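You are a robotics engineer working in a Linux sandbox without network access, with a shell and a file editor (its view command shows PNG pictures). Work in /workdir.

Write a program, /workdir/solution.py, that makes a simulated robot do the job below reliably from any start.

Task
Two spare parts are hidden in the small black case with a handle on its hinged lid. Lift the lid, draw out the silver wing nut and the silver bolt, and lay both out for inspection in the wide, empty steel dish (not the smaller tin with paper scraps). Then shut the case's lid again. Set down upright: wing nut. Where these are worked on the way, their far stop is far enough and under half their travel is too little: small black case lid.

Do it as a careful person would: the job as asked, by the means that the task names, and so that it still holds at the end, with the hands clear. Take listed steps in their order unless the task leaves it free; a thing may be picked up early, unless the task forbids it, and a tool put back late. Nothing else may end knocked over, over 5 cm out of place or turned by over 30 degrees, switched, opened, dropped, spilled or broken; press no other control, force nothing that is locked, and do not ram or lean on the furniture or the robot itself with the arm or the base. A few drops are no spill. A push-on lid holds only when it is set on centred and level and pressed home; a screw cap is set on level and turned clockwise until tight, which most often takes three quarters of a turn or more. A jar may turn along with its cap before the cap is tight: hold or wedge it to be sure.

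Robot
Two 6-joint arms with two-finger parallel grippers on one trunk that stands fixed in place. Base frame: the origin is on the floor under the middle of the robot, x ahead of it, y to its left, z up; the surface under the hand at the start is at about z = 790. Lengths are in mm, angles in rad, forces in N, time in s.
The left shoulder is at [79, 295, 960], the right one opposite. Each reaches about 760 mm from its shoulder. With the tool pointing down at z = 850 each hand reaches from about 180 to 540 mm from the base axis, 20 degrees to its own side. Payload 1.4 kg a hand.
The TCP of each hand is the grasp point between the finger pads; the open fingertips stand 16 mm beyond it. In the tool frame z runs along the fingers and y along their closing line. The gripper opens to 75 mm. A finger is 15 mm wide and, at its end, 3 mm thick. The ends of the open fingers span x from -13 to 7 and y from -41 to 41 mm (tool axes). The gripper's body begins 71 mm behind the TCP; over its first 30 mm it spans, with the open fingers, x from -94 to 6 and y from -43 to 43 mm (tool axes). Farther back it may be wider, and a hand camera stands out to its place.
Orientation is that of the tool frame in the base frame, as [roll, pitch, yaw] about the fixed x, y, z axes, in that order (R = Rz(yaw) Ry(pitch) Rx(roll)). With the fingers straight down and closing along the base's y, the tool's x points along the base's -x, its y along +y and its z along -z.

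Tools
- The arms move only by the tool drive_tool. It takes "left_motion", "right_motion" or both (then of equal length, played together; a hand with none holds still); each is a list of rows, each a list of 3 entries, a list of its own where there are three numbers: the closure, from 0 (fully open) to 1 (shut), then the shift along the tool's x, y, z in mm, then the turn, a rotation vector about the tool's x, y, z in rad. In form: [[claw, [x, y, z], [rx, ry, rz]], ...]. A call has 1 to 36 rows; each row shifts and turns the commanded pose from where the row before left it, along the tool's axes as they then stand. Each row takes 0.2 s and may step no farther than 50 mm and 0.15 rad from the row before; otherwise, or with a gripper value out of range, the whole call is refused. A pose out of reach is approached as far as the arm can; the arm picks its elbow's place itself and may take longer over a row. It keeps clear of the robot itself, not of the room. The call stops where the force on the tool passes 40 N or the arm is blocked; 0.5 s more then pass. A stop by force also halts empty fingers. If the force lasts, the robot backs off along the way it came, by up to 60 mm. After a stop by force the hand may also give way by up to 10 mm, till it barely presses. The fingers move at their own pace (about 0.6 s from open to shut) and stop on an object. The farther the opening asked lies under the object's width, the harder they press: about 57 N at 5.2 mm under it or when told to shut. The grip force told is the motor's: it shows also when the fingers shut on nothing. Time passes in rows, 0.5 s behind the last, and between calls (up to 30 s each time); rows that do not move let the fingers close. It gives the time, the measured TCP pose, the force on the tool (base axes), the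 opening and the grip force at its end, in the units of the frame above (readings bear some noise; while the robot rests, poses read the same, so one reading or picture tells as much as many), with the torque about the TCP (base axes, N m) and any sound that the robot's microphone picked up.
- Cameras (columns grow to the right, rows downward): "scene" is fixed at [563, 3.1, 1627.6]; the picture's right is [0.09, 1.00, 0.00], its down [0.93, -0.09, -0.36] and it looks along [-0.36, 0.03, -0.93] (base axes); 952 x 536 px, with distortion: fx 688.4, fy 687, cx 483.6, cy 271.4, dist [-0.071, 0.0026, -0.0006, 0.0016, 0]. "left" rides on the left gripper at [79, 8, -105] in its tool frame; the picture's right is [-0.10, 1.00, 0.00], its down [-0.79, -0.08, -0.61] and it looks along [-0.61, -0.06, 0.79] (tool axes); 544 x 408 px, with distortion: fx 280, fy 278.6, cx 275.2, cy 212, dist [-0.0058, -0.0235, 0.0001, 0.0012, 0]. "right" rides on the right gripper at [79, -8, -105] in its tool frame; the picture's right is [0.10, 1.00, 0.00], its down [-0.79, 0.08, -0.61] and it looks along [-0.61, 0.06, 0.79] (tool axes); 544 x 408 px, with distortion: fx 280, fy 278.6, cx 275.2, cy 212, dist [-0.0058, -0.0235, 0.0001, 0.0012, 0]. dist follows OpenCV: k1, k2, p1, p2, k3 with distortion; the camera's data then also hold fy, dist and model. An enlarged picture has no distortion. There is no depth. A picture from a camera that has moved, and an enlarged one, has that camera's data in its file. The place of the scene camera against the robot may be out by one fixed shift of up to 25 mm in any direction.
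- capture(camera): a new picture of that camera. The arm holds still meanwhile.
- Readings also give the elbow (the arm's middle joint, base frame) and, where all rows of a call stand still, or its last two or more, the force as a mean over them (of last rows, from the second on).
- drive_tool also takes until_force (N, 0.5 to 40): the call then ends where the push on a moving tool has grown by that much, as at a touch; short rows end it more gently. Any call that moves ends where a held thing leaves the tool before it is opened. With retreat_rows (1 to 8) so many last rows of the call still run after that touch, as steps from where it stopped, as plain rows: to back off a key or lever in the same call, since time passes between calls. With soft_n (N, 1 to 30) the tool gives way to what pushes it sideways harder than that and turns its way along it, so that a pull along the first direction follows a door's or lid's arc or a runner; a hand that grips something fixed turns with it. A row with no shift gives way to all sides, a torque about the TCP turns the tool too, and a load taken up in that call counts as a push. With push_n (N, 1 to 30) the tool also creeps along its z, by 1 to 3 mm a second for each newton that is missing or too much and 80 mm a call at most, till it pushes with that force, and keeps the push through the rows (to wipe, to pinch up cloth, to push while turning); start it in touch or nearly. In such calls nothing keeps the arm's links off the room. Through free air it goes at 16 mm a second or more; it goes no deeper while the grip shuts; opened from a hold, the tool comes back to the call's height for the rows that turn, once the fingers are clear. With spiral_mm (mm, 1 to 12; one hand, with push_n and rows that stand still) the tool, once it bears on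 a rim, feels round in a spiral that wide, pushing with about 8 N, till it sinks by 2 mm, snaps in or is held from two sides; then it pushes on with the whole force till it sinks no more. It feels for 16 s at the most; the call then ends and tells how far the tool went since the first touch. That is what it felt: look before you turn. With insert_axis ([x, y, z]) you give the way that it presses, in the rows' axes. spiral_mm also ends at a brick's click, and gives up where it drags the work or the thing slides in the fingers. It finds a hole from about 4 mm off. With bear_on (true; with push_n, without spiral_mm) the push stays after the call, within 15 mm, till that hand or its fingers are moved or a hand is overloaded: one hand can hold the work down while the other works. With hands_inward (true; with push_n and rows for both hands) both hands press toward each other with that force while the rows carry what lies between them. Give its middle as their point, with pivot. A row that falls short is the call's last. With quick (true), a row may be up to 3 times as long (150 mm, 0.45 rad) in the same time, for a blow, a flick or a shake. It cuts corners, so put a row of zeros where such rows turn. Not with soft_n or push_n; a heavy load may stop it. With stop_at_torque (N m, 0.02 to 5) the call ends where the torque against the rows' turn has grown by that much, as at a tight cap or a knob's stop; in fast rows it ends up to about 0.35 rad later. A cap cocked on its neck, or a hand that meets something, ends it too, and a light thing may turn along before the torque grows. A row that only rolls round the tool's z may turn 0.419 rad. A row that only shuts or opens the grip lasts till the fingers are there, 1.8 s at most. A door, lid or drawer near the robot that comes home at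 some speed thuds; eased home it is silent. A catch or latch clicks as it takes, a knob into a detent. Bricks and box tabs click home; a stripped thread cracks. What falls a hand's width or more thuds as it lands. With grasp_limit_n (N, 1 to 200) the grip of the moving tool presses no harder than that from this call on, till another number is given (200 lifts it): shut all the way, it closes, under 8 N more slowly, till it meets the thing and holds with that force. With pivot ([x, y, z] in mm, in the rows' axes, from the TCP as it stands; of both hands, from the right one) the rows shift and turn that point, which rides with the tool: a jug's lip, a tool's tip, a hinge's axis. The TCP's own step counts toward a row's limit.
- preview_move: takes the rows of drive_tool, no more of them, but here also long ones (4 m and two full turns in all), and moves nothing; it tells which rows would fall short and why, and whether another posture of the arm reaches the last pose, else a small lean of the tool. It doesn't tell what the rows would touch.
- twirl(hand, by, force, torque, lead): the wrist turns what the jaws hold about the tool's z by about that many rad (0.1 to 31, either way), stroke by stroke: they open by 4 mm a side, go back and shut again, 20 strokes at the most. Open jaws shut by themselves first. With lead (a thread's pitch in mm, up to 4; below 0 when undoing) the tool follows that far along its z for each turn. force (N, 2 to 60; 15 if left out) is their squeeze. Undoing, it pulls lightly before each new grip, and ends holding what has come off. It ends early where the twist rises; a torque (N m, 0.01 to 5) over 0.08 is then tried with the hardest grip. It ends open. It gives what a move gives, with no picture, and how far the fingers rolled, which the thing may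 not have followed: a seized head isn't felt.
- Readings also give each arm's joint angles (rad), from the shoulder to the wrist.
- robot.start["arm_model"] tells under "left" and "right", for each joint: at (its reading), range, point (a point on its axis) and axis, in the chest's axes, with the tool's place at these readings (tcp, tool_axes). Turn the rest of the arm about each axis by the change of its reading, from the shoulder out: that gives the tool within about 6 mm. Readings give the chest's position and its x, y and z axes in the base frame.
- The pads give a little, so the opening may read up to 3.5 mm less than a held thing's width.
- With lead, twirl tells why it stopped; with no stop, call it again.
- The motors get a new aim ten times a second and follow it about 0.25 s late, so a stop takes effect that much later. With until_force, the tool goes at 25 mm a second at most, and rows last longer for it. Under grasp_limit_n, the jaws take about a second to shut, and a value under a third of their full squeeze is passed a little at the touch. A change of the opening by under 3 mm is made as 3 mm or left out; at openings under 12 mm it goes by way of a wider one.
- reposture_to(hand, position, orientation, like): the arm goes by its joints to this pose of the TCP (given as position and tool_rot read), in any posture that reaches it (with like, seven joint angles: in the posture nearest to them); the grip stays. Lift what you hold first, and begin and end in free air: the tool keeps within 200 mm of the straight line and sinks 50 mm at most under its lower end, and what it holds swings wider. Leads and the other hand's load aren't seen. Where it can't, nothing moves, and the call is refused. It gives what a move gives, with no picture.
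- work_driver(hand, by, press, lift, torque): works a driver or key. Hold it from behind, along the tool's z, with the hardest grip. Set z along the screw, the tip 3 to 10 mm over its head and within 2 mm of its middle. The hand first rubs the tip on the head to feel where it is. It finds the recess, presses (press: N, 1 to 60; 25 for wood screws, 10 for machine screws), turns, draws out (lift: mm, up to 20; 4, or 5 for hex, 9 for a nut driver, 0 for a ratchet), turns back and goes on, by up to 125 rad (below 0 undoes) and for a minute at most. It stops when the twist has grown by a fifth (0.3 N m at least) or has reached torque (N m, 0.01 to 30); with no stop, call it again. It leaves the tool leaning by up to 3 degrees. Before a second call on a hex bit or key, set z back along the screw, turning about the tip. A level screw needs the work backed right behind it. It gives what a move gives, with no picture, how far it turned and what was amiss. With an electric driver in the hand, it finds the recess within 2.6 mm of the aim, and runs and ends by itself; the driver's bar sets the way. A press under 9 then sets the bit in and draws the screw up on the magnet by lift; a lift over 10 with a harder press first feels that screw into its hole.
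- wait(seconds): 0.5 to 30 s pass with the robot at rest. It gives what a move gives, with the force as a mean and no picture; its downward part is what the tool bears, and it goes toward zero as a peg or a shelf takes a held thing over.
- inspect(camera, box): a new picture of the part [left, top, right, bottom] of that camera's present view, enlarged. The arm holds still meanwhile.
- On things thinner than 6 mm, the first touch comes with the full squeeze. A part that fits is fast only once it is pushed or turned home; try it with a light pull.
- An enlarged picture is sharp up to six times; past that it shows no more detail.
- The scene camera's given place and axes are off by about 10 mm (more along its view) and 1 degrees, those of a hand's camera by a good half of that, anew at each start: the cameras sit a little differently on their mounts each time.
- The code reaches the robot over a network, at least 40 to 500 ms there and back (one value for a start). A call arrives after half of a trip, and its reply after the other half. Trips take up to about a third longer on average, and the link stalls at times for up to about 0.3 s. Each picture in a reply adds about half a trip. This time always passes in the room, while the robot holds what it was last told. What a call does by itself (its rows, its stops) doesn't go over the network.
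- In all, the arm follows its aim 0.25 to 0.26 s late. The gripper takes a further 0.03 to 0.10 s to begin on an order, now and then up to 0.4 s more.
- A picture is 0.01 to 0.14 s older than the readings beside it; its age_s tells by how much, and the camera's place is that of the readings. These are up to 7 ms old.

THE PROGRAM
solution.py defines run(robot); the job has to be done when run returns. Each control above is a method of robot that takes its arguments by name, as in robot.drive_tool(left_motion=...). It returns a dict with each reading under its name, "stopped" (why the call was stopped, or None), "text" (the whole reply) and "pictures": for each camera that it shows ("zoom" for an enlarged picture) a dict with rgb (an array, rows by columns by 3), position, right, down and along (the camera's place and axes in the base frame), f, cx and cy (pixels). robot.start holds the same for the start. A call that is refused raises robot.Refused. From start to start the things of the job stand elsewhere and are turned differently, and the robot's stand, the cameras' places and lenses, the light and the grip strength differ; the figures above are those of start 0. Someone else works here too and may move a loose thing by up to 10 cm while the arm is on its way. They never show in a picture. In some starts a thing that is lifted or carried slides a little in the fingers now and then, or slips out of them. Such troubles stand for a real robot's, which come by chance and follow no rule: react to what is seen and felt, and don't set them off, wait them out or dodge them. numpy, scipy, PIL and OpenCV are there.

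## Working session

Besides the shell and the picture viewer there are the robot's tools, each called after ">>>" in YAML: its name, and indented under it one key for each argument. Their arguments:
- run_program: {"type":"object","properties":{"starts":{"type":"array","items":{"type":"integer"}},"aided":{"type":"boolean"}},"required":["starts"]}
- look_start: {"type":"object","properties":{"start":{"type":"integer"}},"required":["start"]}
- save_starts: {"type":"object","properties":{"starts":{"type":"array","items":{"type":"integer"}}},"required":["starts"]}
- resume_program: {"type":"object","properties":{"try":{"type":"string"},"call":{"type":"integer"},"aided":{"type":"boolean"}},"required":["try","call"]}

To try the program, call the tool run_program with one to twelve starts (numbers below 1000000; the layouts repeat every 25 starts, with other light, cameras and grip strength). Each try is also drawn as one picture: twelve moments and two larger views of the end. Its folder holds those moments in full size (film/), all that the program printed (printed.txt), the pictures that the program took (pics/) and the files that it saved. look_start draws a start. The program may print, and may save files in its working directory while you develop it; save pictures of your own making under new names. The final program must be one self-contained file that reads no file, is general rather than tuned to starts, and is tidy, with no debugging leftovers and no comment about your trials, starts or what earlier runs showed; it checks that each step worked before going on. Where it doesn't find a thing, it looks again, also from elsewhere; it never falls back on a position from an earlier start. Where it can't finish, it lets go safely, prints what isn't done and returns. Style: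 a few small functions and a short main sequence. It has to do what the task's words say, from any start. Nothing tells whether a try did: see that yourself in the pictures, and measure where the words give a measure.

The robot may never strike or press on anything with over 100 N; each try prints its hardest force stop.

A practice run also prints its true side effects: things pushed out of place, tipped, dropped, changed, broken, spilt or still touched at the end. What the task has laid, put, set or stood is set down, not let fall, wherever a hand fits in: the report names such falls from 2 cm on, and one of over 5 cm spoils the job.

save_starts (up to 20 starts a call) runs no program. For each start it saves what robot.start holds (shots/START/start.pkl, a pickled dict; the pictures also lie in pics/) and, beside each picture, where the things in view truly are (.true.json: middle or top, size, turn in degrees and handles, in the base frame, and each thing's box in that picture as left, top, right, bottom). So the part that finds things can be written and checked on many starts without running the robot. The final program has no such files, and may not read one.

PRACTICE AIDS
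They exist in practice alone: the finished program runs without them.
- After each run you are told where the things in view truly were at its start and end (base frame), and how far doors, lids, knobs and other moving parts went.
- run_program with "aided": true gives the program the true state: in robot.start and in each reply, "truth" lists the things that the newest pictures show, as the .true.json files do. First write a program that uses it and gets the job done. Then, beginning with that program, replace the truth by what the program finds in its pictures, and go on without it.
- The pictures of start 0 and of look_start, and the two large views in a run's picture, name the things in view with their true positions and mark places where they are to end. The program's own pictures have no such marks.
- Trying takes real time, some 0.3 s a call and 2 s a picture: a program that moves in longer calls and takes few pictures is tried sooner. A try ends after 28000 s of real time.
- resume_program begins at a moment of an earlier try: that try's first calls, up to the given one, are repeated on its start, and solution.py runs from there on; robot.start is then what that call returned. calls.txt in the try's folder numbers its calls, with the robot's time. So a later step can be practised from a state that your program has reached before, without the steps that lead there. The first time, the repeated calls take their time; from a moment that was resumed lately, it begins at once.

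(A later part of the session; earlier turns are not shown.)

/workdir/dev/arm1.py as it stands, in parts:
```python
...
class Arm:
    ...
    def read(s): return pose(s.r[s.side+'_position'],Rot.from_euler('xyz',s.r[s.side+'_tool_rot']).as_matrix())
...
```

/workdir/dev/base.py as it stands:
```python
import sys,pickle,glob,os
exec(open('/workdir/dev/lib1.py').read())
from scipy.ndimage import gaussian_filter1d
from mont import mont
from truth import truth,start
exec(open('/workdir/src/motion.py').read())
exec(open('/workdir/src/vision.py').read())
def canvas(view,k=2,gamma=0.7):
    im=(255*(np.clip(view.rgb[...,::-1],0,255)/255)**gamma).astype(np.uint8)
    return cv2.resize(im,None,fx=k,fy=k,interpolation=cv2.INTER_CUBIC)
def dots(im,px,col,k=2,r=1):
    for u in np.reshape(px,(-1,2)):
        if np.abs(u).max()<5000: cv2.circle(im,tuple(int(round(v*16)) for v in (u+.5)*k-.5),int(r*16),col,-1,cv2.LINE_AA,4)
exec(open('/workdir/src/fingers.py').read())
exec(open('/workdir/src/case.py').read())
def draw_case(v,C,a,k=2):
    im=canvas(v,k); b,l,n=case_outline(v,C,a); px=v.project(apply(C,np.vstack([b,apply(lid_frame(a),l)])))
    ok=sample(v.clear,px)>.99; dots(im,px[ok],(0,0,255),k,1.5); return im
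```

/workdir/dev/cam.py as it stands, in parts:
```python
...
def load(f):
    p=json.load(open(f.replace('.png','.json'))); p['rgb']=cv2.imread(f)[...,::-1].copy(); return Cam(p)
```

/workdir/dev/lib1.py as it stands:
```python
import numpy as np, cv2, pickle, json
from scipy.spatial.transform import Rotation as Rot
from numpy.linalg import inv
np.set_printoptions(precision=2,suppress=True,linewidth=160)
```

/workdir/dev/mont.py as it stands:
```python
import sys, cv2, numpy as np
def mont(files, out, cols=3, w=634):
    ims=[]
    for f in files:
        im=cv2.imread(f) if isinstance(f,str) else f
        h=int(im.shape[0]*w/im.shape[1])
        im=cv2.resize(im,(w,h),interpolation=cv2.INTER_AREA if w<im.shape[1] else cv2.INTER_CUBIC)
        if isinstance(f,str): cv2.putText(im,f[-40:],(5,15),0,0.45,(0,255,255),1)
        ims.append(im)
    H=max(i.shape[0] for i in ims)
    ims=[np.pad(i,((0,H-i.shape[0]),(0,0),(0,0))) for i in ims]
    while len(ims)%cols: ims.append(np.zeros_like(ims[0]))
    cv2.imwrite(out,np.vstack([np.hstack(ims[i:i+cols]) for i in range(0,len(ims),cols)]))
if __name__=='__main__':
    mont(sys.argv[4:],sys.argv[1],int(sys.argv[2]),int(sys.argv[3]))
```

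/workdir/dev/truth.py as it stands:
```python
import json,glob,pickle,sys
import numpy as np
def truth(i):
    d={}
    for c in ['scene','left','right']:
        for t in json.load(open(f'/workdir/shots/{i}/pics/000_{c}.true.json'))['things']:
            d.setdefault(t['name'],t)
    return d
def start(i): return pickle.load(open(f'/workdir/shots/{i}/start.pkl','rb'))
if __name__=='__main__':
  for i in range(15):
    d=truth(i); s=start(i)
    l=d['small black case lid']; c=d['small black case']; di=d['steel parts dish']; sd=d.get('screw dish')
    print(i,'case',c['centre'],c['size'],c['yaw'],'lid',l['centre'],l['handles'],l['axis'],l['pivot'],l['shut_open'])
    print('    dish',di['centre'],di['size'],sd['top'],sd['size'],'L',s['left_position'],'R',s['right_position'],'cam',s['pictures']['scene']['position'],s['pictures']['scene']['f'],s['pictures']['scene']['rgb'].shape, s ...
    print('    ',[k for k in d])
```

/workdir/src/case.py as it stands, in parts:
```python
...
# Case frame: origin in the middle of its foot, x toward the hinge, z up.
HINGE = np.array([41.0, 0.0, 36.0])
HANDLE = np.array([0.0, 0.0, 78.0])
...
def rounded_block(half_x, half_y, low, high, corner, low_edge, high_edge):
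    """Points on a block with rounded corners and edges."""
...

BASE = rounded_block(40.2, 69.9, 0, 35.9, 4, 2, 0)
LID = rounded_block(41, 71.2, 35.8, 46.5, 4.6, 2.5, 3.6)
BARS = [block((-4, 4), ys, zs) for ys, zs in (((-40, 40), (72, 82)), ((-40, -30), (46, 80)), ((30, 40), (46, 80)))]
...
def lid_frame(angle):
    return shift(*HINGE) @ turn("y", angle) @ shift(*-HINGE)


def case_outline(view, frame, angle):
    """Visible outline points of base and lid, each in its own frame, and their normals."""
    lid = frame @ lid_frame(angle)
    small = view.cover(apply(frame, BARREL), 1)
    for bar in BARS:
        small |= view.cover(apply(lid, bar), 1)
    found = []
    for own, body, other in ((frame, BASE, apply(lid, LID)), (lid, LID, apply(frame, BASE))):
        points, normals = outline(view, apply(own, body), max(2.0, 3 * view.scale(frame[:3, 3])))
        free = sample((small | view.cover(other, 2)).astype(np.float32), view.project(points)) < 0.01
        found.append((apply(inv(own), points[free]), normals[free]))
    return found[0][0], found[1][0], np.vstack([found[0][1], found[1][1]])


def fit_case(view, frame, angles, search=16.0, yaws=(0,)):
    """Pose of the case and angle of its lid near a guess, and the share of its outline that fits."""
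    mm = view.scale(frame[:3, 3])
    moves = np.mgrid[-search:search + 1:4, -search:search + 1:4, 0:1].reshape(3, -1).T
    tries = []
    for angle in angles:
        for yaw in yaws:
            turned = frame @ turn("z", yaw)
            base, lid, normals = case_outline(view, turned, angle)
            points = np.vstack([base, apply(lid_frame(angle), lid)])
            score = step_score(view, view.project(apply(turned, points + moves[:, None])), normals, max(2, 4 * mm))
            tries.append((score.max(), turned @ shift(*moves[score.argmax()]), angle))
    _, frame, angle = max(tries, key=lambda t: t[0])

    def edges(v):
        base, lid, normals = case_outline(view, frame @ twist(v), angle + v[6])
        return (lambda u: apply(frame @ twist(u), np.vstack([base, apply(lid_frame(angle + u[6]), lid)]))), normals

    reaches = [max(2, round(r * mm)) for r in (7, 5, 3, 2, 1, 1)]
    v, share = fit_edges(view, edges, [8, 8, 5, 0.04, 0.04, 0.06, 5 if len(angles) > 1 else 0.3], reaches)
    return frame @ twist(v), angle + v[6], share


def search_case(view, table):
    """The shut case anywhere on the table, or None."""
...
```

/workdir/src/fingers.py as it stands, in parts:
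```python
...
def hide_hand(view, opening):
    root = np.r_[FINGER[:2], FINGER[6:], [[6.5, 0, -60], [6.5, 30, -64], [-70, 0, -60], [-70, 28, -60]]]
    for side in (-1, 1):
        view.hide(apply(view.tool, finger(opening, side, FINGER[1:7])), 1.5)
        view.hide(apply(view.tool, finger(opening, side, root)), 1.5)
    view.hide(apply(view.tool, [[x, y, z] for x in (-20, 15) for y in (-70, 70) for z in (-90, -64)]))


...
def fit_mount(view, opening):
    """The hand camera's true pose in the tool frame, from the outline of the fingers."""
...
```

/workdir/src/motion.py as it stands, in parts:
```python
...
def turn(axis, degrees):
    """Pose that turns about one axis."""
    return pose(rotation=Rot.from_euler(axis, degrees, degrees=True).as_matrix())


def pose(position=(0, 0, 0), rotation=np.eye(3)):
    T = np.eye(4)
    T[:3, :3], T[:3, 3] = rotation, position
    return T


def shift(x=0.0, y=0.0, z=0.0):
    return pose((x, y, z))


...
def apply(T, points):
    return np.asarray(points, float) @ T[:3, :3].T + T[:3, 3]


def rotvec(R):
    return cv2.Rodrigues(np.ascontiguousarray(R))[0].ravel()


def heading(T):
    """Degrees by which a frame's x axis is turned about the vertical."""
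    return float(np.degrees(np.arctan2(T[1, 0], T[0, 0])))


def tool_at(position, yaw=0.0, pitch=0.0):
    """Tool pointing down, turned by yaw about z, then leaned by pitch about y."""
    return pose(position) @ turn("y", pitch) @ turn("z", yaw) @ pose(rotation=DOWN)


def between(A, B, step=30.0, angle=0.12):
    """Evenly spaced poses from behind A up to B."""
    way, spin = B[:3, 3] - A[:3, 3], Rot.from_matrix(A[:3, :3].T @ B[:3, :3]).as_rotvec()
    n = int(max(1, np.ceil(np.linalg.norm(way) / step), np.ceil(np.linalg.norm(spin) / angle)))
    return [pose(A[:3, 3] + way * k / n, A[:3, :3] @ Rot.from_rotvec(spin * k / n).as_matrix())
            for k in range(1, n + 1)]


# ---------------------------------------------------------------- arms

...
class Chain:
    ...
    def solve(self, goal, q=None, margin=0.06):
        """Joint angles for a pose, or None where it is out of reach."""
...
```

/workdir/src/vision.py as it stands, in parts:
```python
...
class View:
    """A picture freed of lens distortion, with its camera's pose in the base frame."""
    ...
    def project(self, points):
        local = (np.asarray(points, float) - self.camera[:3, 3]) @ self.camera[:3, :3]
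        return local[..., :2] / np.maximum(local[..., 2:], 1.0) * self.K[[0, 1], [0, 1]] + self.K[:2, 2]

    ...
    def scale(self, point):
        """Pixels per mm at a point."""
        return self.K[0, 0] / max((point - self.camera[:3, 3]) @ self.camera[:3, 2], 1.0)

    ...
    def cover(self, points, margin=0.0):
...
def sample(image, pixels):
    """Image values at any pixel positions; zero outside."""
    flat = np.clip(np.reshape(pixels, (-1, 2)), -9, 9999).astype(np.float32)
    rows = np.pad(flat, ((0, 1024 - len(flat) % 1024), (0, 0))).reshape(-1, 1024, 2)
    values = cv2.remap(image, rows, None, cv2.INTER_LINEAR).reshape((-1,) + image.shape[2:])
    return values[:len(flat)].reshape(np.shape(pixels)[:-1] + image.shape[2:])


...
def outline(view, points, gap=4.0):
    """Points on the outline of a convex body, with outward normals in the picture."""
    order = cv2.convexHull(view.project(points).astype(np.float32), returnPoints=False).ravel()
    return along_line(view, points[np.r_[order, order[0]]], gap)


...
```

View /workdir/dev/m.png

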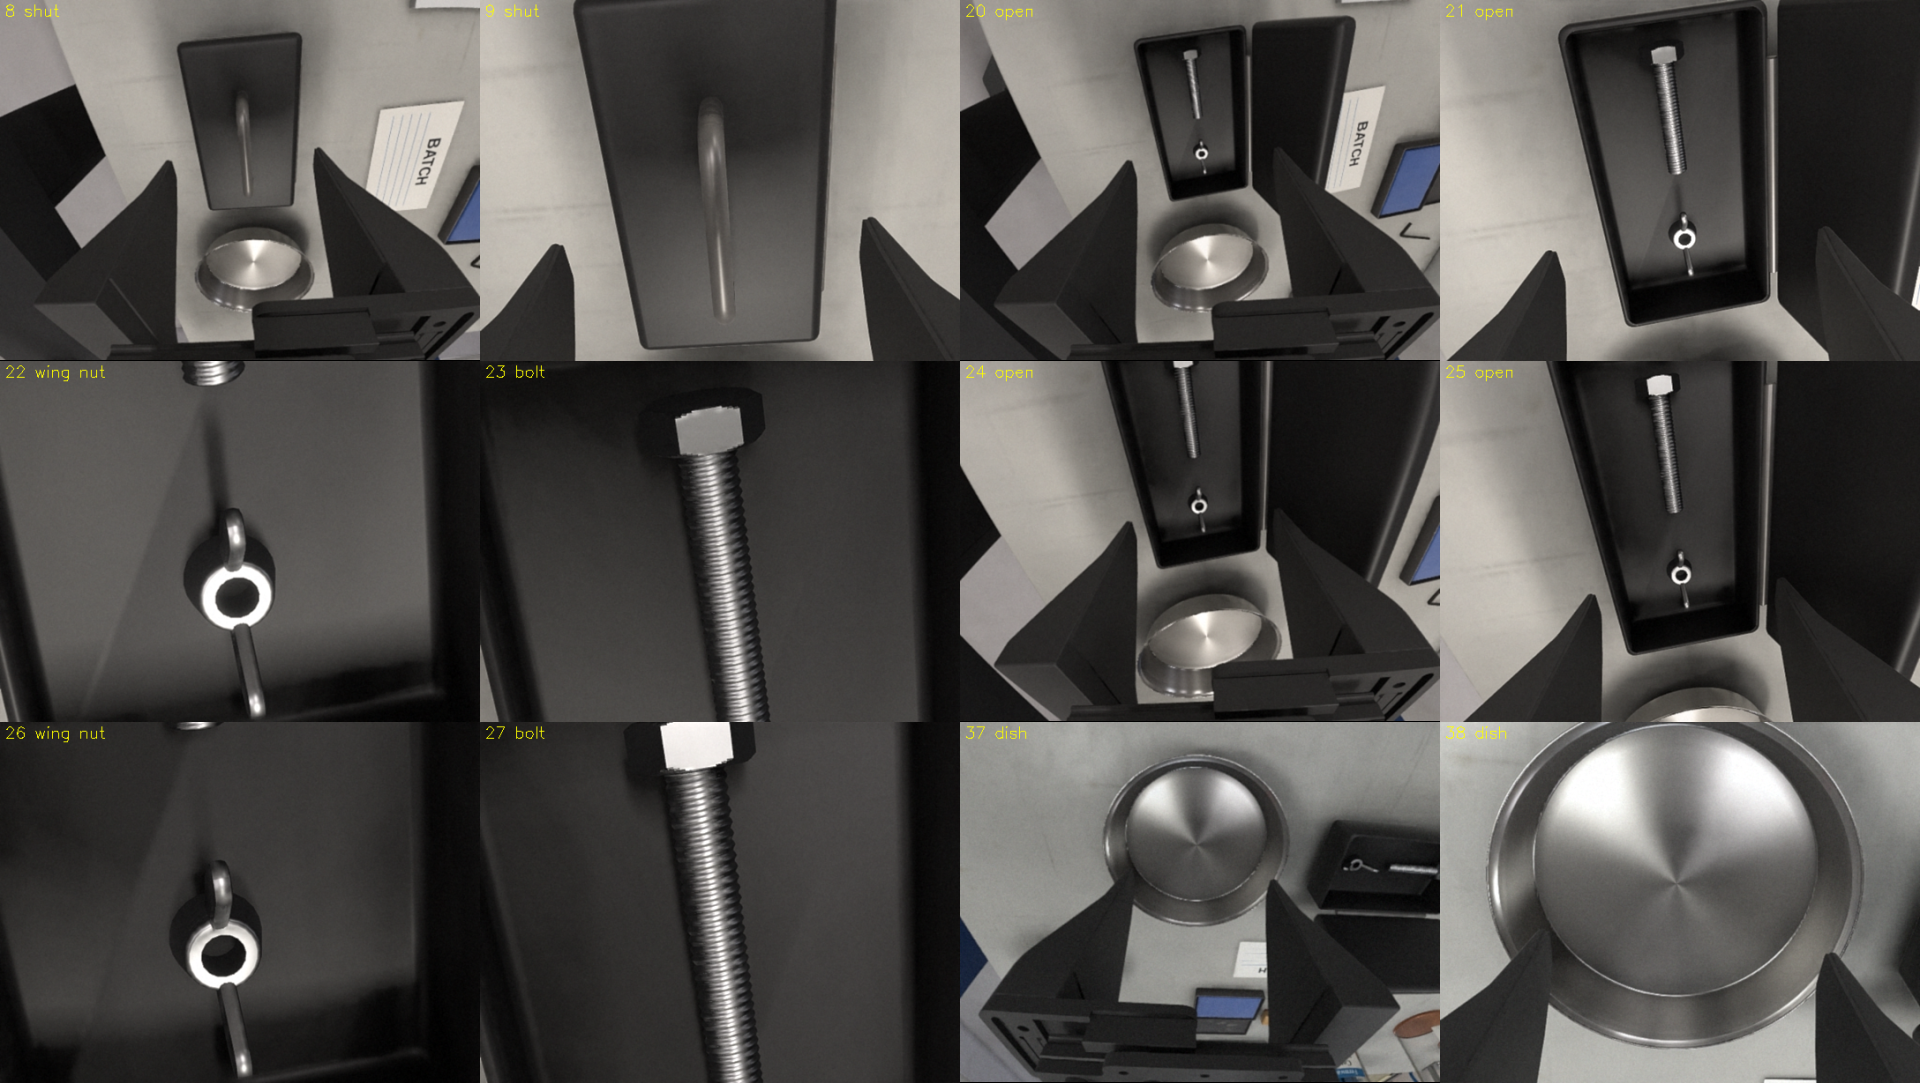

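```bash
cd /workdir && python3 - <<'EOF'
s=open('src/case.py').read()
s=s.replace("HINGE = np.array([41.0, 0.0, 36.0])","HINGE = np.array([41.0, 0.0, 36.0])")
s=s.replace("BASE = rounded_block(40.2, 69.9, 0, 35.9, 4, 2, 0)","BASE = rounded_block(40.1, 69.8, 0, 35, 5, 2, 0)")
s=s.replace("LID = rounded_block(41, 71.2, 35.8, 46.5, 4.6, 2.5, 3.6)","LID = rounded_block(40.7, 70.6, 36.6, 47.6, 4.8, 2.8, 3.5)")
old=s[s.index("    found = []\n"):s.index("def fit_case")]
new='''    found = []
    for own, body, other in ((frame, BASE, view.cover(apply(lid, LID), 1)), (lid, LID, view.cover(apply(frame, BASE)))):
        points, normals = outline(view, apply(own, body), max(2.0, 3 * view.scale(frame[:3, 3])))
        free = sample((small | other).astype(np.float32), view.project(points) + 1.5 * normals) < 0.01
        found.append((apply(inv(own), points[free]), normals[free]))
    return found[0][0], found[1][0], np.vstack([found[0][1], found[1][1]])


'''
s=s.replace(old,new)
open('src/case.py','w').write(s)
EOF
cd dev && cat > t.py <<'EOF'
from base import *
import time
ims=[]
for i in range(15):
    s=start(i); c=truth(i)['small black case']['centre']; v=View(s['pictures']['scene']); t=time.time()
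    C,sh=search_case(v,790)
    print(i,round(sh,2),None if C is None else (C[:3,3]-[c[0],c[1],790],round(heading(C),1)),round(time.time()-t,1))
    ims.append(draw_case(v,C,0,1) if C is not None else canvas(v,1))
mont(ims,'m.png',4,480)
EOF
python3 t.py
```

```text
0 0.92 (array([-17.57,  13.65,   1.58]), -1.1) 0.2
1 0.63 (array([-19.97,   0.63,  -0.2 ]), -0.1) 0.1
2 0 None 0.0
3 1.0 (array([22.68,  1.34,  6.11]), -0.5) 0.1
4 0.63 (array([ 7.92, -0.41,  0.03]), 0.6) 0.1
5 0.99 (array([ 7.83, 14.95,  3.75]), -0.1) 0.1
6 0.47 None 0.1
7 0.49 None 0.1
8 0.96 (array([-12.78,   9.24, -12.97]), 0.1) 0.1
9 0.73 (array([-19.56,  24.68,  -9.71]), -0.6) 0.2
10 0.99 (array([-20.03,  -5.83,  -1.34]), -0.3) 0.1
11 0.92 (array([-9.5 ,  1.47, -9.38]), 0.1) 0.3
12 1.0 (array([ 13.32, -17.21,  -0.01]), 0.3) 0.1
13 0.98 (array([13.73,  4.9 , -3.61]), 0.4) 0.2
14 0.68 (array([ 289.7 , -124.19,   -0.16]), 1.1) 0.2
```

View /workdir/dev/m.png

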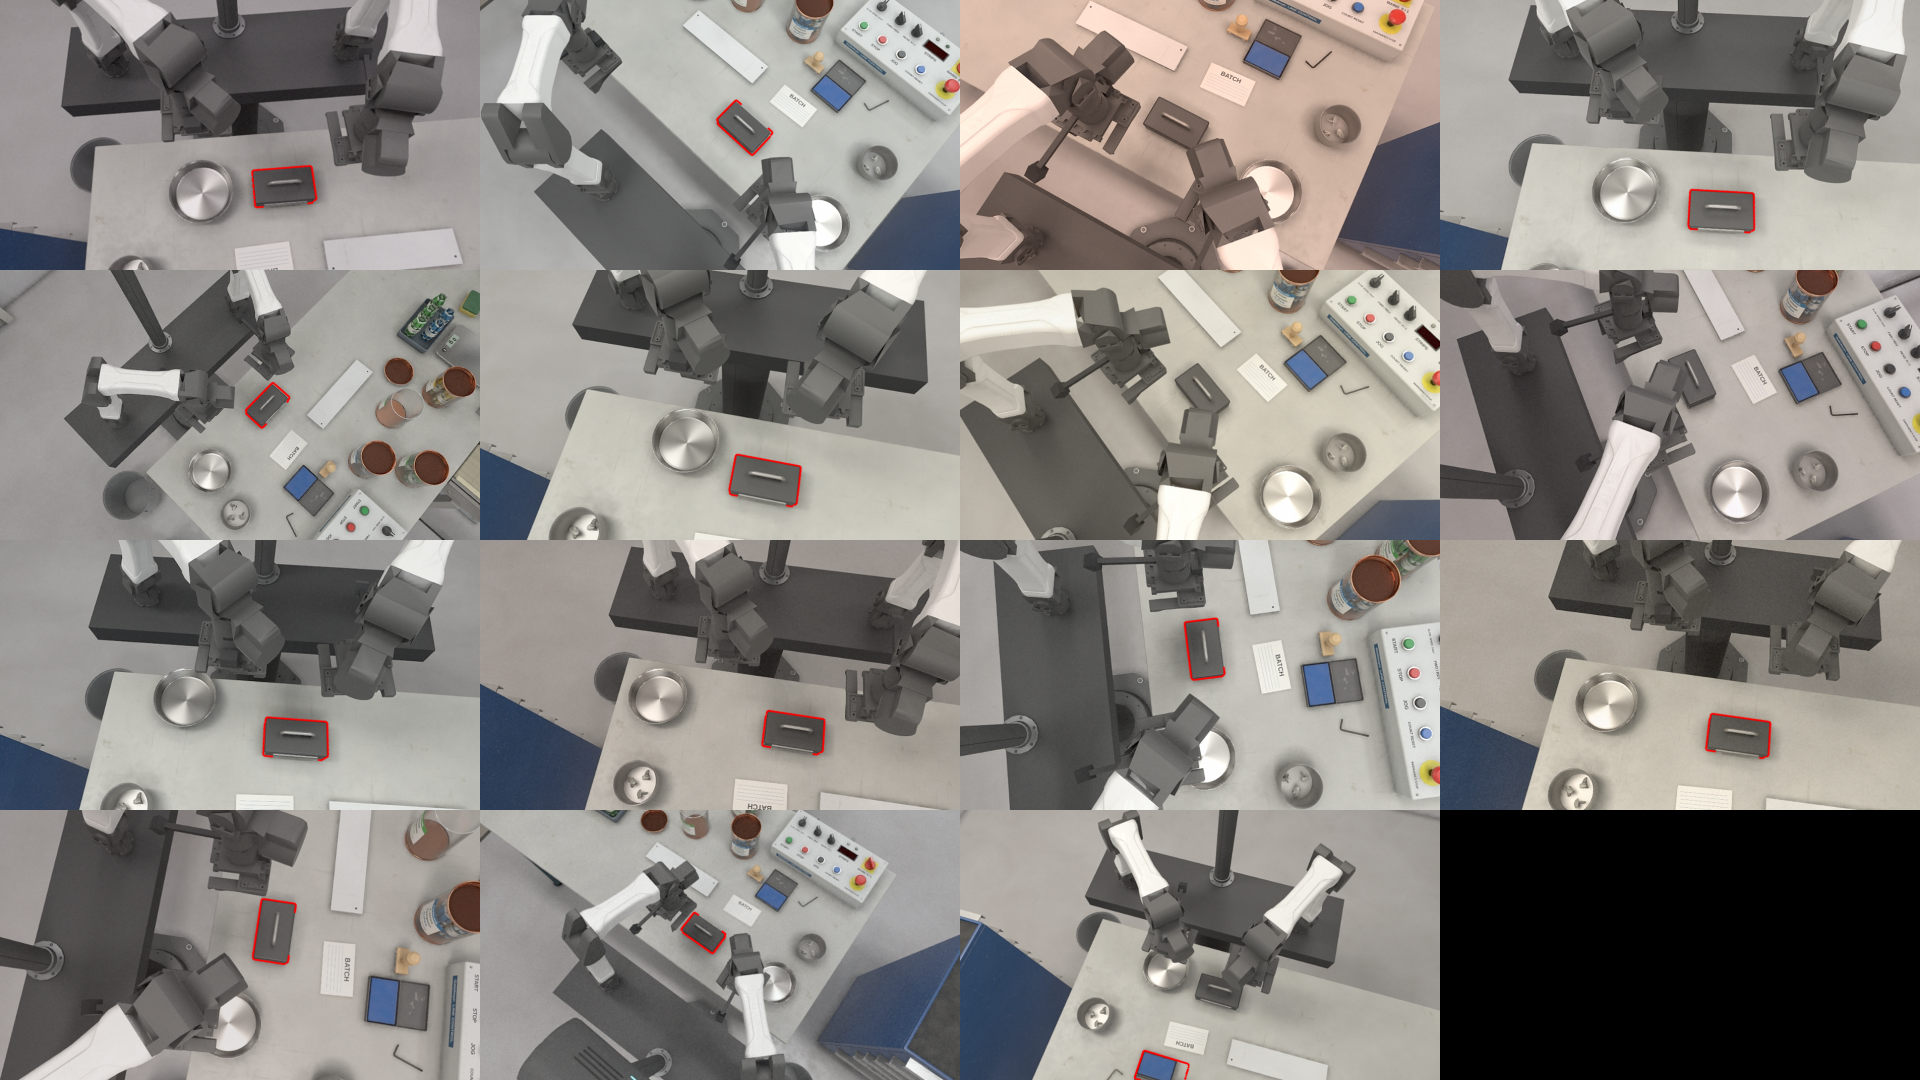

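```bash
cd /workdir/dev && cat > t.py <<'EOF'
from base import *
S=pickle.load(open('../runs/007_start0/shots.pkl','rb'))
G0=None
for i,s in enumerate(S):
    if s['cam']!='left': continue
    v=View(s['pic']); G=inv(s['tool'])@v.given
    if G0 is None: G0=G
    D=inv(G0)@G
    print(i,s['tag'],D[:3,3],np.degrees(rotvec(D[:3,:3])),'lag',s['tool'][:3,3]-s['aim'][:3,3],np.degrees(rotvec(s['tool'][:3,:3]@s['aim'][:3,:3].T)), v.K[0,0].round(), v.K[:2,2])
s=start(0); print(s['arm_model']['left'])
for i in range(15):
    d=truth(i); print(i,d['small black case']['centre'],d['steel parts dish']['centre'],d['steel parts dish']['size'],d['screw dish'].get('top'),d['screw dish']['size'])
print(truth(4).keys())
EOF
python3 t.py
```

```text
0 fingers75 [0. 0. 0.] [0. 0. 0.] lag [-0.6  0.8  0.1] [ 0.49 -0.63  0.09] 280.0 [275.2 212. ]
1 fingers50 [-0.    0.02 -0.03] [-0.03  0.   -0.02] lag [-0.8  0.9 -0.3] [ 0.49 -0.52  0.09] 280.0 [275.2 212. ]
2 fingers25 [-0.17  0.29  0.29] [0.08 0.09 0.01] lag [-1.1  1.1 -0.5] [ 0.38 -0.52  0.09] 280.0 [275.2 212. ]
3 fingers0 [-0.17  0.25  0.33] [ 0.05  0.09 -0.  ] lag [-1.3  1.1 -0.9] [ 0.38 -0.4   0.09] 280.0 [275.2 212. ]
4 shut [-0.39  0.17 -0.15] [-0.01 -0.06  0.  ] lag [-1.4  0.9  0.7] [-0.38 -0.63  0.09] 280.0 [275.2 212. ]
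5 shut [-0.39  0.17 -0.15] [-0.01 -0.06 -0.  ] lag [-1.4  0.9  0.7] [-0.38 -0.63  0.09] 656.0 [265.9 308. ]
6 shut [-0.09 -0.03 -0.1 ] [0.03 0.11 0.05] lag [ 0.4 -0.3 -1.1] [ 0.14  0.81 -0.27] 280.0 [275.2 212. ]
7 shut [-0.09 -0.03 -0.1 ] [0.03 0.11 0.06] lag [ 0.4 -0.3 -1.1] [ 0.14  0.81 -0.27] 621.0 [259.4 203.7]
8 shut [-1.44  1.1   0.71] [ 0.03  0.01 -0.14] lag [-1.9 -1.1 -0.3] [-0.11 -0.21  0.07] 280.0 [275.2 212. ]
9 shut [-1.34  1.09  0.7 ] [ 0.02  0.01 -0.14] lag [-1.9 -1.1 -0.3] [-0.11 -0.21  0.07] 587.0 [263.3 341.2]
10 shut [-1.36  1.3   0.3 ] [ 0.03 -0.02 -0.03] lag [-1.1  0.9 -2.5] [ 0.4   0.73 -0.33] 280.0 [275.2 212. ]
11 shut [-1.36  1.3   0.3 ] [ 0.03 -0.02 -0.03] lag [-1.1  0.9 -2.5] [ 0.4   0.73 -0.33] 564.0 [332.3 346.3]
12 shut [-0.82  0.9  -0.18] [ 0.09  0.03 -0.02] lag [-0.5  0.3  0.7] [ 0.01 -0.83 -0.7 ] 280.0 [275.2 212. ]
13 shut [-0.82  0.9  -0.18] [ 0.09  0.03 -0.02] lag [-0.5  0.3  0.7] [ 0.01 -0.83 -0.7 ] 629.0 [318.7 305.3]
14 cage [-1.28  1.14  0.57] [ 0.06 -0.04 -0.12] lag [-2.1  -0.1   2.85] [ 0.17 -0.82  0.07] 280.0 [275.2 212. ]
15 ajar [-0.86  1.38  0.37] [ 0.03 -0.05 -0.  ] lag [-1.45  0.9  -4.74] [-0.    0.85  0.01] 280.0 [275.2 212. ]
16 above edge [-0.98  1.67  0.34] [ 0.07 -0.09 -0.1 ] lag [ 2.49 -0.2  -1.29] [ 0.4  -0.43  0.01] 280.0 [275.2 212. ]
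17 edge [-1.23  1.34  0.38] [-0.03 -0.05 -0.  ] lag [-0.51 -1.9   7.79] [-0.17 -1.    0.13] 280.0 [275.2 212. ]
18 edge [-0.68  1.36  0.77] [ 0.02 -0.06  0.01] lag [-2.39 -0.1   4.88] [ 0.   -0.72  0.13] 280.0 [275.2 212. ]
19 open [-0.87  1.66  0.65] [ 0.05 -0.11 -0.02] lag [-0.1   2.7  -7.11] [0.57 0.49 0.01] 280.0 [275.2 212. ]
20 open [-1.06  1.17  0.41] [ 0.04 -0.03  0.01] lag [-2.4  3.4  4.5] [ 0.52 -0.12  0.13] 280.0 [275.2 212. ]
21 open [-1.06  1.17  0.41] [ 0.04 -0.02  0.01] lag [-2.4  3.4  4.5] [ 0.52 -0.12  0.13] 515.0 [279.7 340.7]
22 wing nut [-1.06  1.17  0.41] [ 0.04 -0.02  0.01] lag [-2.4  3.4  4.5] [ 0.52 -0.12  0.13] 1673.0 [276.6 493.1]
23 bolt [-1.06  1.17  0.41] [ 0.03 -0.02  0.01] lag [-2.4  3.4  4.5] [ 0.52 -0.12  0.13] 1408.0 [331.7 839.2]
24 open [-1.2   1.6   0.71] [ 0.04 -0.01 -0.07] lag [2.2 0.5 5.5] [-0.23 -0.4  -0.1 ] 280.0 [275.2 212. ]
25 open [-1.22  1.54  0.79] [ 0.04 -0.01 -0.07] lag [2.2 0.5 5.5] [-0.23 -0.4  -0.1 ] 357.0 [278.5 303.3]
26 wing nut [-1.22  1.54  0.79] [ 0.04 -0.02 -0.07] lag [2.2 0.5 5.5] [-0.23 -0.4  -0.1 ] 1294.0 [271.  483.8]
27 bolt [-1.21  1.62  0.85] [ 0.05 -0.02 -0.07] lag [2.2 0.5 5.5] [-0.23 -0.4  -0.1 ] 1013.0 [329.1 806.5]
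28 open [-0.64  0.68  0.25] [-0.02 -0.01  0.09] lag [ 0.1 -2.1 -2. ] [ 0.31  0.1  -0.41] 280.0 [275.2 212. ]
29 open [-0.64  0.68  0.25] [-0.02 -0.01  0.08] lag [ 0.1 -2.1 -2. ] [ 0.31  0.1  -0.41] 529.0 [219.4 318. ]
30 wing nut [-0.56  0.69  0.14] [-0.02 -0.01  0.08] lag [ 0.1 -2.1 -2. ] [ 0.31  0.1  -0.41] 1673.0 [288.3 481.4]
31 bolt [-0.56  0.69  0.14] [-0.02 -0.    0.08] lag [ 0.1 -2.1 -2. ] [ 0.31  0.1  -0.41] 1468.0 [ 25.9 762.5]
32 open [-0.04  0.52 -0.22] [0.06 0.   0.03] lag [-1.2  0.3  1.7] [ 0.09 -0.52 -0.78] 280.0 [275.2 212. ]
33 open [-0.04  0.52 -0.22] [0.06 0.   0.03] lag [-1.2  0.3  1.7] [ 0.09 -0.52 -0.78] 570.0 [264.7 261.7]
34 wing nut [-0.03  0.59 -0.16] [0.05 0.01 0.03] lag [-1.2  0.3  1.7] [ 0.09 -0.52 -0.78] 1669.0 [479.6 426.8]
35 bolt [-0.03  0.59 -0.16] [0.05 0.01 0.02] lag [-1.2  0.3  1.7] [ 0.09 -0.52 -0.78] 1673.0 [ 49.3 486.9]
{'at': [0.23248, 0.16458, 0.0, 1.58092, 1.39015, 1.5783, 0.23405], 'range': [[-2.58309, 3.01942], [-1.53589, 2.05949], [0.0, 0.0], [0.03491, 3.05433], [-1.53589, 1.53589], [0.03491, 3.10669], [-2.05949, 2.05949]], 'point': [[60.0, 300.0, -40.9], [79.5, 295.4, 0.0], [79.5, 295.4, 0.0], [121.5, 285.4, 260.4], [366.5, 227.4, 276.9], [405.3, 218.2, 203.2], [367.2, 227.5, 167.6]], 'axis': [[0.0, 0.0, -1.0], [0.2304, 0.9731, 0.0], [0.0, 0.0, 0.0], [0.2304, 0.9731, 0.0], [0.2304, 0.9731, 0.0], [0.9731, -0.2304, 0.0059], [-0.0075, -0.006, 1.0]], 'slides': [False, False, False, False, False, False, False], 'tcp': [324.1, 228.3, 36.3], 'tool_axes': [[-1.0, -0.0016, -0.0075], [-0.0016, 1.0, 0.006], [0.0075, 0.006, -1.0]]}
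0 [400.0, 100.0, 808.0] [397.0, -94.0, 811.0] [150.0, 146.0, 42.0] [397.0, -94.0, 804.0] [94.0, 94.0]
1 [450.0, 150.0, 808.0] [397.0, -190.0, 811.0] [150.0, 146.0, 42.0] [397.0, -190.0, 804.0] [94.0, 94.0]
2 [450.0, 150.0, 808.0] [410.0, -122.0, 811.0] [150.0, 146.0, 42.0] [410.0, -122.0, 804.0] [94.0, 94.0]
3 [450.0, 100.0, 808.0] [415.0, -115.0, 811.0] [150.0, 146.0, 42.0] [415.0, -115.0, 804.0] [94.0, 94.0]
4 [400.0, 100.0, 808.0] [417.0, -208.0, 811.0] [150.0, 146.0, 42.0] [417.0, -208.0, 804.0] [94.0, 94.0]
5 [450.0, 100.0, 808.0] [395.0, -87.0, 811.0] [150.0, 146.0, 42.0] [395.0, -87.0, 804.0] [94.0, 94.0]
6 [450.0, 100.0, 808.0] [455.0, -247.0, 811.0] [150.0, 146.0, 42.0] [455.0, -247.0, 804.0] [94.0, 94.0]
7 [450.0, 100.0, 808.0] [435.0, -217.0, 811.0] [150.0, 146.0, 42.0] [435.0, -217.0, 804.0] [94.0, 94.0]
8 [400.0, 100.0, 808.0] [320.0, -167.0, 811.0] [150.0, 146.0, 42.0] [320.0, -167.0, 804.0] [94.0, 94.0]
9 [400.0, 100.0, 808.0] [361.0, -253.0, 811.0] [150.0, 146.0, 42.0] [361.0, -253.0, 804.0] [94.0, 94.0]
10 [400.0, 150.0, 808.0] [366.0, -109.0, 811.0] [150.0, 146.0, 42.0] [366.0, -109.0, 804.0] [94.0, 94.0]
11 [450.0, 100.0, 808.0] [414.0, -225.0, 811.0] [150.0, 146.0, 42.0] [414.0, -225.0, 804.0] [94.0, 94.0]
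12 [450.0, 150.0, 808.0] [377.0, -75.0, 811.0] [150.0, 146.0, 42.0] [377.0, -75.0, 804.0] [94.0, 94.0]
13 [400.0, 150.0, 808.0] [400.0, -163.0, 811.0] [150.0, 146.0, 42.0] [400.0, -163.0, 804.0] [94.0, 94.0]
14 [350.0, 100.0, 808.0] [321.0, -88.0, 811.0] [150.0, 146.0, 42.0] [321.0, -88.0, 804.0] [94.0, 94.0]
dict_keys(['small black case lid', 'screw dish', 'small black case', 'steel parts dish', 'batch card', 'short white plate', 'liner paper wad', 'scrap tin'])
```

```bash
cd /workdir && python3 - <<'EOF'
s=open('src/motion.py').read()
s=s[:s.index("# ---------------------------------------------------------------- arms")].rstrip()+"\n"
open('src/motion.py','w').write(s)
EOF
cat > src/arm.py <<'EOF'
# ---------------------------------------------------------------- arms

class Trouble(Exception):
    """A step did not work out."""


class Chain:
    """Kinematics of one arm, to keep every command inside the joints' ranges."""

    def __init__(self, start, side):
        model = start["arm_model"][side]
        chest = pose(start["chest position"], np.array(start["chest axes"]).T)
        used = [i for i, (low, high) in enumerate(model["range"]) if high > low]
        axes = np.array(model["axis"])[used] @ chest[:3, :3].T
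        self.axes = axes / np.linalg.norm(axes, axis=1)[:, None]
        self.points = apply(chest, model["point"])[used]
        self.zero = np.array(model["at"])[used]
        self.low, self.high = np.array(model["range"])[used].T
        self.tool = chest @ pose(model["tcp"], Rot.from_matrix(np.array(model["tool_axes"]).T).as_matrix())

    def forward(self, q):
        """Tool poses and Jacobians for rows of joint angles."""
        T, axes, points = np.tile(np.eye(4), (len(q), 1, 1)), [], []
        for axis, point, angles in zip(self.axes, self.points, (q - self.zero).T):
            axes.append(T[:, :3, :3] @ axis)
            points.append(T[:, :3, :3] @ point + T[:, :3, 3])
            R = Rot.from_rotvec(np.outer(angles, axis)).as_matrix()
            T[:, :3, 3] = points[-1] - T[:, :3, :3] @ R @ point
            T[:, :3, :3] = T[:, :3, :3] @ R
        T, axes = T @ self.tool, np.stack(axes, 1)
        return T, np.concatenate([np.cross(axes, T[:, None, :3, 3] - np.stack(points, 1)), 200 * axes], 2)

    def room(self, goals):
        """For each pose, the angle left to the nearest joint stop; negative where it is out of reach."""
        goals = np.reshape(goals, (-1, 4, 4))
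        q = np.tile(self.zero, (len(goals), 1))
        for _ in range(16):
            T, J = self.forward(q)
            spin = Rot.from_matrix(goals[:, :3, :3] @ T[:, :3, :3].transpose(0, 2, 1)).as_rotvec()
            miss = np.c_[goals[:, :3, 3] - T[:, :3, 3], 200 * spin]
            step = np.linalg.solve(J @ J.transpose(0, 2, 1) + 25 * np.eye(6), J @ miss[..., None])[..., 0]
            q += step / np.maximum(1, 2 * np.abs(step).max(axis=1, keepdims=True))
        room = np.minimum(q - self.low, self.high - q).min(axis=1)
        return np.where(np.linalg.norm(miss, axis=1) < 1, room, -1.0)


class Arm:
    """One arm with its hand and hand camera."""

    def __init__(self, robot, side):
        self.robot, self.side, self.chain = robot, side, Chain(robot.start, side)
        self.note(robot.start)
        self.aim, self.asked = self.tool, self.opening
        self.calibrate(robot.start["pictures"][side])

    def note(self, reply):
        rotation = Rot.from_euler("xyz", reply[self.side + "_tool_rot"]).as_matrix()
        self.tool = pose(reply[self.side + "_position"], rotation)
        self.opening, self.force = reply[self.side + "_opening"], np.array(reply[self.side + "_force"])

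    def calibrate(self, picture):
        view = View(picture)
        view.tool = self.tool
        self.mount, share = fit_mount(view, self.opening)
        return share

    def reaches(self, *poses, room=0.04):
        return self.chain.room(poses).min() > room

    def move(self, *poses, opening=None, step=35.0, **options):
        """Go through these poses; returns why the arm stopped short, or None."""
        self.asked = self.asked if opening is None else opening
        path = [self.aim]
        for T in poses or [self.aim]:
            path += between(path[-1], T, step)
        if poses and not self.reaches(*path[1:], room=min(0.01, self.chain.room(self.aim)[0] - 0.01)):
            raise Trouble(f"the {self.side} arm does not reach {path[-1][:3, 3].round()}")
        steps = [inv(A) @ B for A, B in zip(path, path[1:])]
        rows = [[1 - self.asked / OPEN, D[:3, 3].tolist(), rotvec(D[:3, :3]).tolist()] for D in steps]
        for first in range(0, len(rows), 36):
            reply = self.robot.drive_tool(**{self.side + "_motion": rows[first:first + 36]}, **options)
            self.note(reply)
            if reply["stopped"]:
                self.aim = self.tool
                return reply["stopped"]
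        self.aim = path[-1]
        return None

    def go(self, *poses, **options):
        stopped = self.move(*poses, **options)
        if stopped:
            raise Trouble(f"the {self.side} arm was stopped: {stopped}")

    def settle(self, goal, within=1.0):
        """Creep until the reading, not just the command, is at the goal."""
        for _ in range(6):
            miss = goal[:3, 3] - self.tool[:3, 3]
            if np.linalg.norm(miss) < within:
                break
            self.go(pose(self.aim[:3, 3] + miss, goal[:3, :3]))

    def view(self, picture):
        view = View(picture)
        view.tool, view.camera = self.tool, self.tool @ self.mount
        hide_hand(view, self.opening)
        return view

    def look(self):
        return self.view(self.robot.capture(camera=self.side)["pictures"][self.side])
EOF
cat > src/head.py <<'EOF'
import cv2
import numpy as np
from numpy.linalg import inv
from scipy.ndimage import gaussian_filter1d
from scipy.spatial.transform import Rotation as Rot

OPEN = 75.0
EOF
cat > dev/base.py <<'EOF'
import sys,pickle,glob,os,time
for f in 'head motion vision fingers arm case dish parts plan job'.split():
    if os.path.exists(f'/workdir/src/{f}.py'): exec(compile(open(f'/workdir/src/{f}.py').read(),f'/workdir/src/{f}.py','exec'))
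np.set_printoptions(precision=2,suppress=True,linewidth=170)
from mont import mont
from truth import truth,start
def canvas(view,k=2,gamma=0.7):
    im=(255*(np.clip(view.rgb[...,::-1],0,255)/255)**gamma).astype(np.uint8)
    return cv2.resize(im,None,fx=k,fy=k,interpolation=cv2.INTER_CUBIC)
def dots(im,px,col,k=2,r=1):
    for u in np.reshape(px,(-1,2)):
        if np.abs(u).max()<5000: cv2.circle(im,tuple(int(round(v*16)) for v in (u+.5)*k-.5),int(r*16),col,-1,cv2.LINE_AA,4)
def label(im,t): cv2.putText(im,str(t),(5,int(im.shape[1]/22)),0,im.shape[1]/750,(0,255,255),max(1,im.shape[1]//500)); return im
def draw_case(v,C,a,k=2):
    im=canvas(v,k); b,l,n=case_outline(v,C,a); px=v.project(apply(C,np.vstack([b,apply(lid_frame(a),l)])))
    ok=sample(v.clear,px)>.99; dots(im,px[ok],(0,0,255),k,1.5); return im
def load(run):
    d=glob.glob(f'/workdir/runs/{int(run):03d}_*')[0]; out=[]
    with open(d+'/shots.pkl','rb') as f:
        while True:
            try: out.append(pickle.load(f))
            except EOFError: return out
def view_of(s):
    v=View(s['pic'])
    if s['cam']!='scene':
        v.tool=s['tool']; v.camera=v.tool@s['mount']; hide_hand(v,s['opening'])
    return v
EOF
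cd dev; cat > t.py <<'EOF'
from base import *
s=start(0); ch=Chain(s,'left')
G=[tool_at((x,y,800),yaw,p) for x in range(250,600,50) for y in range(-300,500,50) for yaw in (-90,-45,0,45,90) for p in (0,-20)]
t=time.time(); r=ch.room(G); print(len(G),time.time()-t,(r>0.05).mean(),(r==-1).mean())
t=time.time(); r=ch.room(G[:1]); print(time.time()-t)
for lean in (0,10,20,30,40):
  print('lean',lean)
  for z in (805,860,940):
    out=[]
    for d in range(200,760,10):
        T=shift(60,300,0)@turn('z',-55)@tool_at((d,0,z),0,-lean); out.append(T)
    r=ch.room(out); ok=np.arange(200,760,10)[r>0.05]; print('  z',z,ok.min() if len(ok) else None,ok.max() if len(ok) else None)
EOF
python3 t.py
```

```text
1120 0.07119321823120117 0.6419642857142858 0.2892857142857143
0.003055095672607422
lean 0
  z 805 200 480
  z 860 200 460
  z 940 200 410
lean 10
  z 805 200 520
  z 860 200 510
  z 940 200 470
lean 20
  z 805 200 570
  z 860 200 550
  z 940 200 520
lean 30
  z 805 200 610
  z 860 200 600
  z 940 200 570
lean 40
  z 805 220 650
  z 860 200 640
  z 940 200 620
```

```bash
cd /workdir && cat > dev/hook.py <<'EOF'

# ---- development hooks
import pickle, time
np.set_printoptions(precision=1, suppress=True, linewidth=170)
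class Spy:
    def __init__(s, robot):
        s.robot=robot; s.start=robot.start; s.Refused=robot.Refused; s.truth={}; s.n=0; s.keep(robot.start); s.tag=''
    def keep(s, r):
        s.last=r
        for x in r.get('truth') or []: s.truth[x['name']]=x
    def __getattr__(s, k):
        f=getattr(s.robot,k)
        def g(**kw):
            r=f(**kw); s.n+=1; s.keep(r)
            if k=='drive_tool' and r['stopped']: print('   [call %d stopped: %s]'%(s.n,r['stopped']))
            if k in('capture','inspect') and kw['camera']=='scene': record(s,'scene',list(r['pictures'].values())[0])
            return r
        return g
def record(spy,cam,pic,**kw):
    with open('shots.pkl','ab') as f: pickle.dump(dict(cam=cam,pic=pic,truth=dict(spy.truth),call=spy.n,tag=spy.tag,**kw),f)
_view=Arm.view
def _v(s,picture):
    record(s.robot,s.side,picture,tool=s.tool,aim=s.aim,opening=s.opening,mount=s.mount)
    return _view(s,picture)
Arm.view=_v
def show(T): return '%s rot %s'%(T[:3,3],np.degrees(rotvec(T[:3,:3])))
EOF
cat > dev/build.sh <<'EOF'
#!/bin/bash
# build.sh [probe]: with no argument the final file; 'spy' the final file with recording
cd /workdir
parts=""; for f in head motion vision fingers arm case dish parts plan job; do [ -f src/$f.py ] && parts="$parts src/$f.py"; done
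python3 - "$1" $parts <<'PY'
import sys
s="\n\n\n".join(open(f).read().strip("\n") for f in sys.argv[2:])+"\n"
if sys.argv[1]: s+=open('dev/hook.py').read()+open('dev/%s.py'%sys.argv[1]).read()
open('solution.py','w').write(s); compile(s,'solution.py','exec'); print(len(s.splitlines()),'lines')
PY
EOF
chmod +x dev/build.sh
cat >> src/arm.py <<'EOF'

    def zoom(self, point, half):
        """An enlarged picture that reaches this many mm around a point."""
        (u, v), pixels = self.frame.project(point), max(36.0, half * self.frame.scale(point))
        rows, columns = self.frame.grey.shape
        pixels = min(pixels, rows / 2)
        u, v = np.clip(u, pixels * 4 / 3, columns - pixels * 4 / 3), np.clip(v, pixels, rows - pixels)
        box = [int(u - pixels * 4 / 3), int(v - pixels), int(u + pixels * 4 / 3), int(v + pixels)]
        return self.view(self.robot.inspect(camera=self.side, box=box)["pictures"]["zoom"])
EOF
python3 - <<'EOF'
s=open('/workdir/src/arm.py').read()
s=s.replace('''        view = View(picture)
        view.tool = self.tool
        self.mount, share = fit_mount(view, self.opening)
        return share
''','''        self.lens = View(picture)
        self.lens.tool = self.tool
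        self.mount, share = fit_mount(self.lens, self.opening)
        return share
''')
s=s.replace('''        (u, v), pixels = self.frame.project(point), max(36.0, half * self.frame.scale(point))
        rows, columns = self.frame.grey.shape
''','''        self.lens.camera = self.tool @ self.mount
        (u, v), pixels = self.lens.project(point), max(36.0, half * self.lens.scale(point))
        rows, columns = self.lens.grey.shape
''')
open('/workdir/src/arm.py','w').write(s)
EOF
cat > dev/p1.py <<'EOF'
def on_lid(case, point, angle, pitch, back=0.0):
    return case @ tool_at(apply(lid_frame(angle), point), -90, pitch) @ shift(z=-back)
def run(robot):
    robot=Spy(robot); T=robot.truth
    L,R=Arm(robot,'left'),Arm(robot,'right')
    R.go(tool_at((200,-450,990))); L.go(tool_at((200,450,990)))
    robot.tag='parked'
    v=View(robot.capture(camera='scene')['pictures']['scene'])
    C,sh=search_case(v,790); print('scene',sh,None if C is None else show(C))
    def true_case():
        c=T['small black case']; return shift(*c['centre'][:2],790)@turn('z',c['yaw']+90)
    if C is None: C=true_case()
    C=shift(*C[:2,3],790)@turn('z',heading(C))
    def refit(C,angles,tag,search=16,yaws=(0,)):
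        robot.tag=tag; v=L.look(); C,a,sh=fit_case(v,C,angles,search,yaws)
        tt=true_case()@inv(C)@L.tool
        print(tag,'share %.2f lid %.1f true %s'%(sh,a,T['small black case lid'].get('now')),'hand true-read',tt[:3,3]-L.tool[:3,3],np.degrees(rotvec(tt[:3,:3]@L.tool[:3,:3].T)),'case',T['small black case']['centre'],T['small black case']['yaw'],'lag',L.tool[:3,3]-L.aim[:3,3])
        return C,a
    d=np.array(T['steel parts dish']['centre'])
    R.go(tool_at(d+[-30,0,90],0,-10)); robot.tag='dish'; R.look()
    R.go(tool_at((200,-450,990)))
    L.go(C@tool_at((-10,0,125),-90,-15))
    C,a=refit(C,[0],'top',48,(-8,0,8))
    def h(a,back=3): return on_lid(C,HANDLE,a,-45+0.45*a,back)
    L.go(h(0,50),opening=34); C,a=refit(C,[0],'before handle')
    L.go(h(0),step=20); L.settle(h(0),1.5); refit(C,[0],'at handle'); L.go(opening=16)
    L.go(*[h(a) for a in range(5,85,5)]); refit(C,range(0,110,5),'caged')
    L.go(opening=24); L.go(h(80,20),on_lid(C,LID_EDGE,76,-20,45),step=15); L.go(opening=50)
    C,a=refit(C,range(0,110,5),'ajar'); a=T['small black case lid']['now']
    def e(a,back=0): return on_lid(C,LID_EDGE,a,-20,back)
    L.go(e(a),step=15); refit(C,range(0,110,5),'edge')
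    L.go(*[e(b)@shift(y=0)@pose() for b in np.linspace(a,100,4)],shift(20)@e(100),step=10); refit(C,range(0,110,5),'pushed')
    L.go(e(100),e(100,45),step=15)
    L.go(C@tool_at((-15,0,120),-90,-15),opening=75)
    C,a=refit(C,range(0,110,5),'open'); L.zoom(apply(C,[0,0,10]),75)
    for k in('wing nut','bolt'):
        p=apply(inv(true_case()),T[k]['centre']); print(k,p,T[k]['yaw'],T[k]['size']); robot.tag=k; L.zoom(apply(C,p),32)
    L.go(tool_at((250,380,960)))
    robot.tag='open'; robot.capture(camera='scene')
    L.go(C@tool_at((-15,0,150),-90,-15))
    L.go(e(100,45),opening=50);  C,a=refit(C,range(0,110,5),'before edge'); a=T['small black case lid']['now']
    L.go(e(a),step=15); L.go(*[e(b) for b in np.linspace(a,76,4)],shift(-20)@e(76),step=10)
    L.go(e(76),e(76,45),step=15); C,a=refit(C,range(0,110,5),'ajar again'); a=T['small black case lid']['now']
    L.go(h(a,45),opening=30); L.go(h(a),step=15); L.go(opening=16); refit(C,range(0,110,5),'caged again')
    L.go(*[h(b) for b in np.arange(a,10,-5)]); L.go(*[h(b) for b in np.arange(10,-1,-1.5)])
    print(robot.last['text'][-300:])
    L.go(opening=34); L.go(h(0,50),step=20); L.go(C@tool_at((-10,0,125),-90,-15),opening=75); refit(C,range(0,110,5),'shut')
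EOF
dev/build.sh p1
```

```text
512 lines
```

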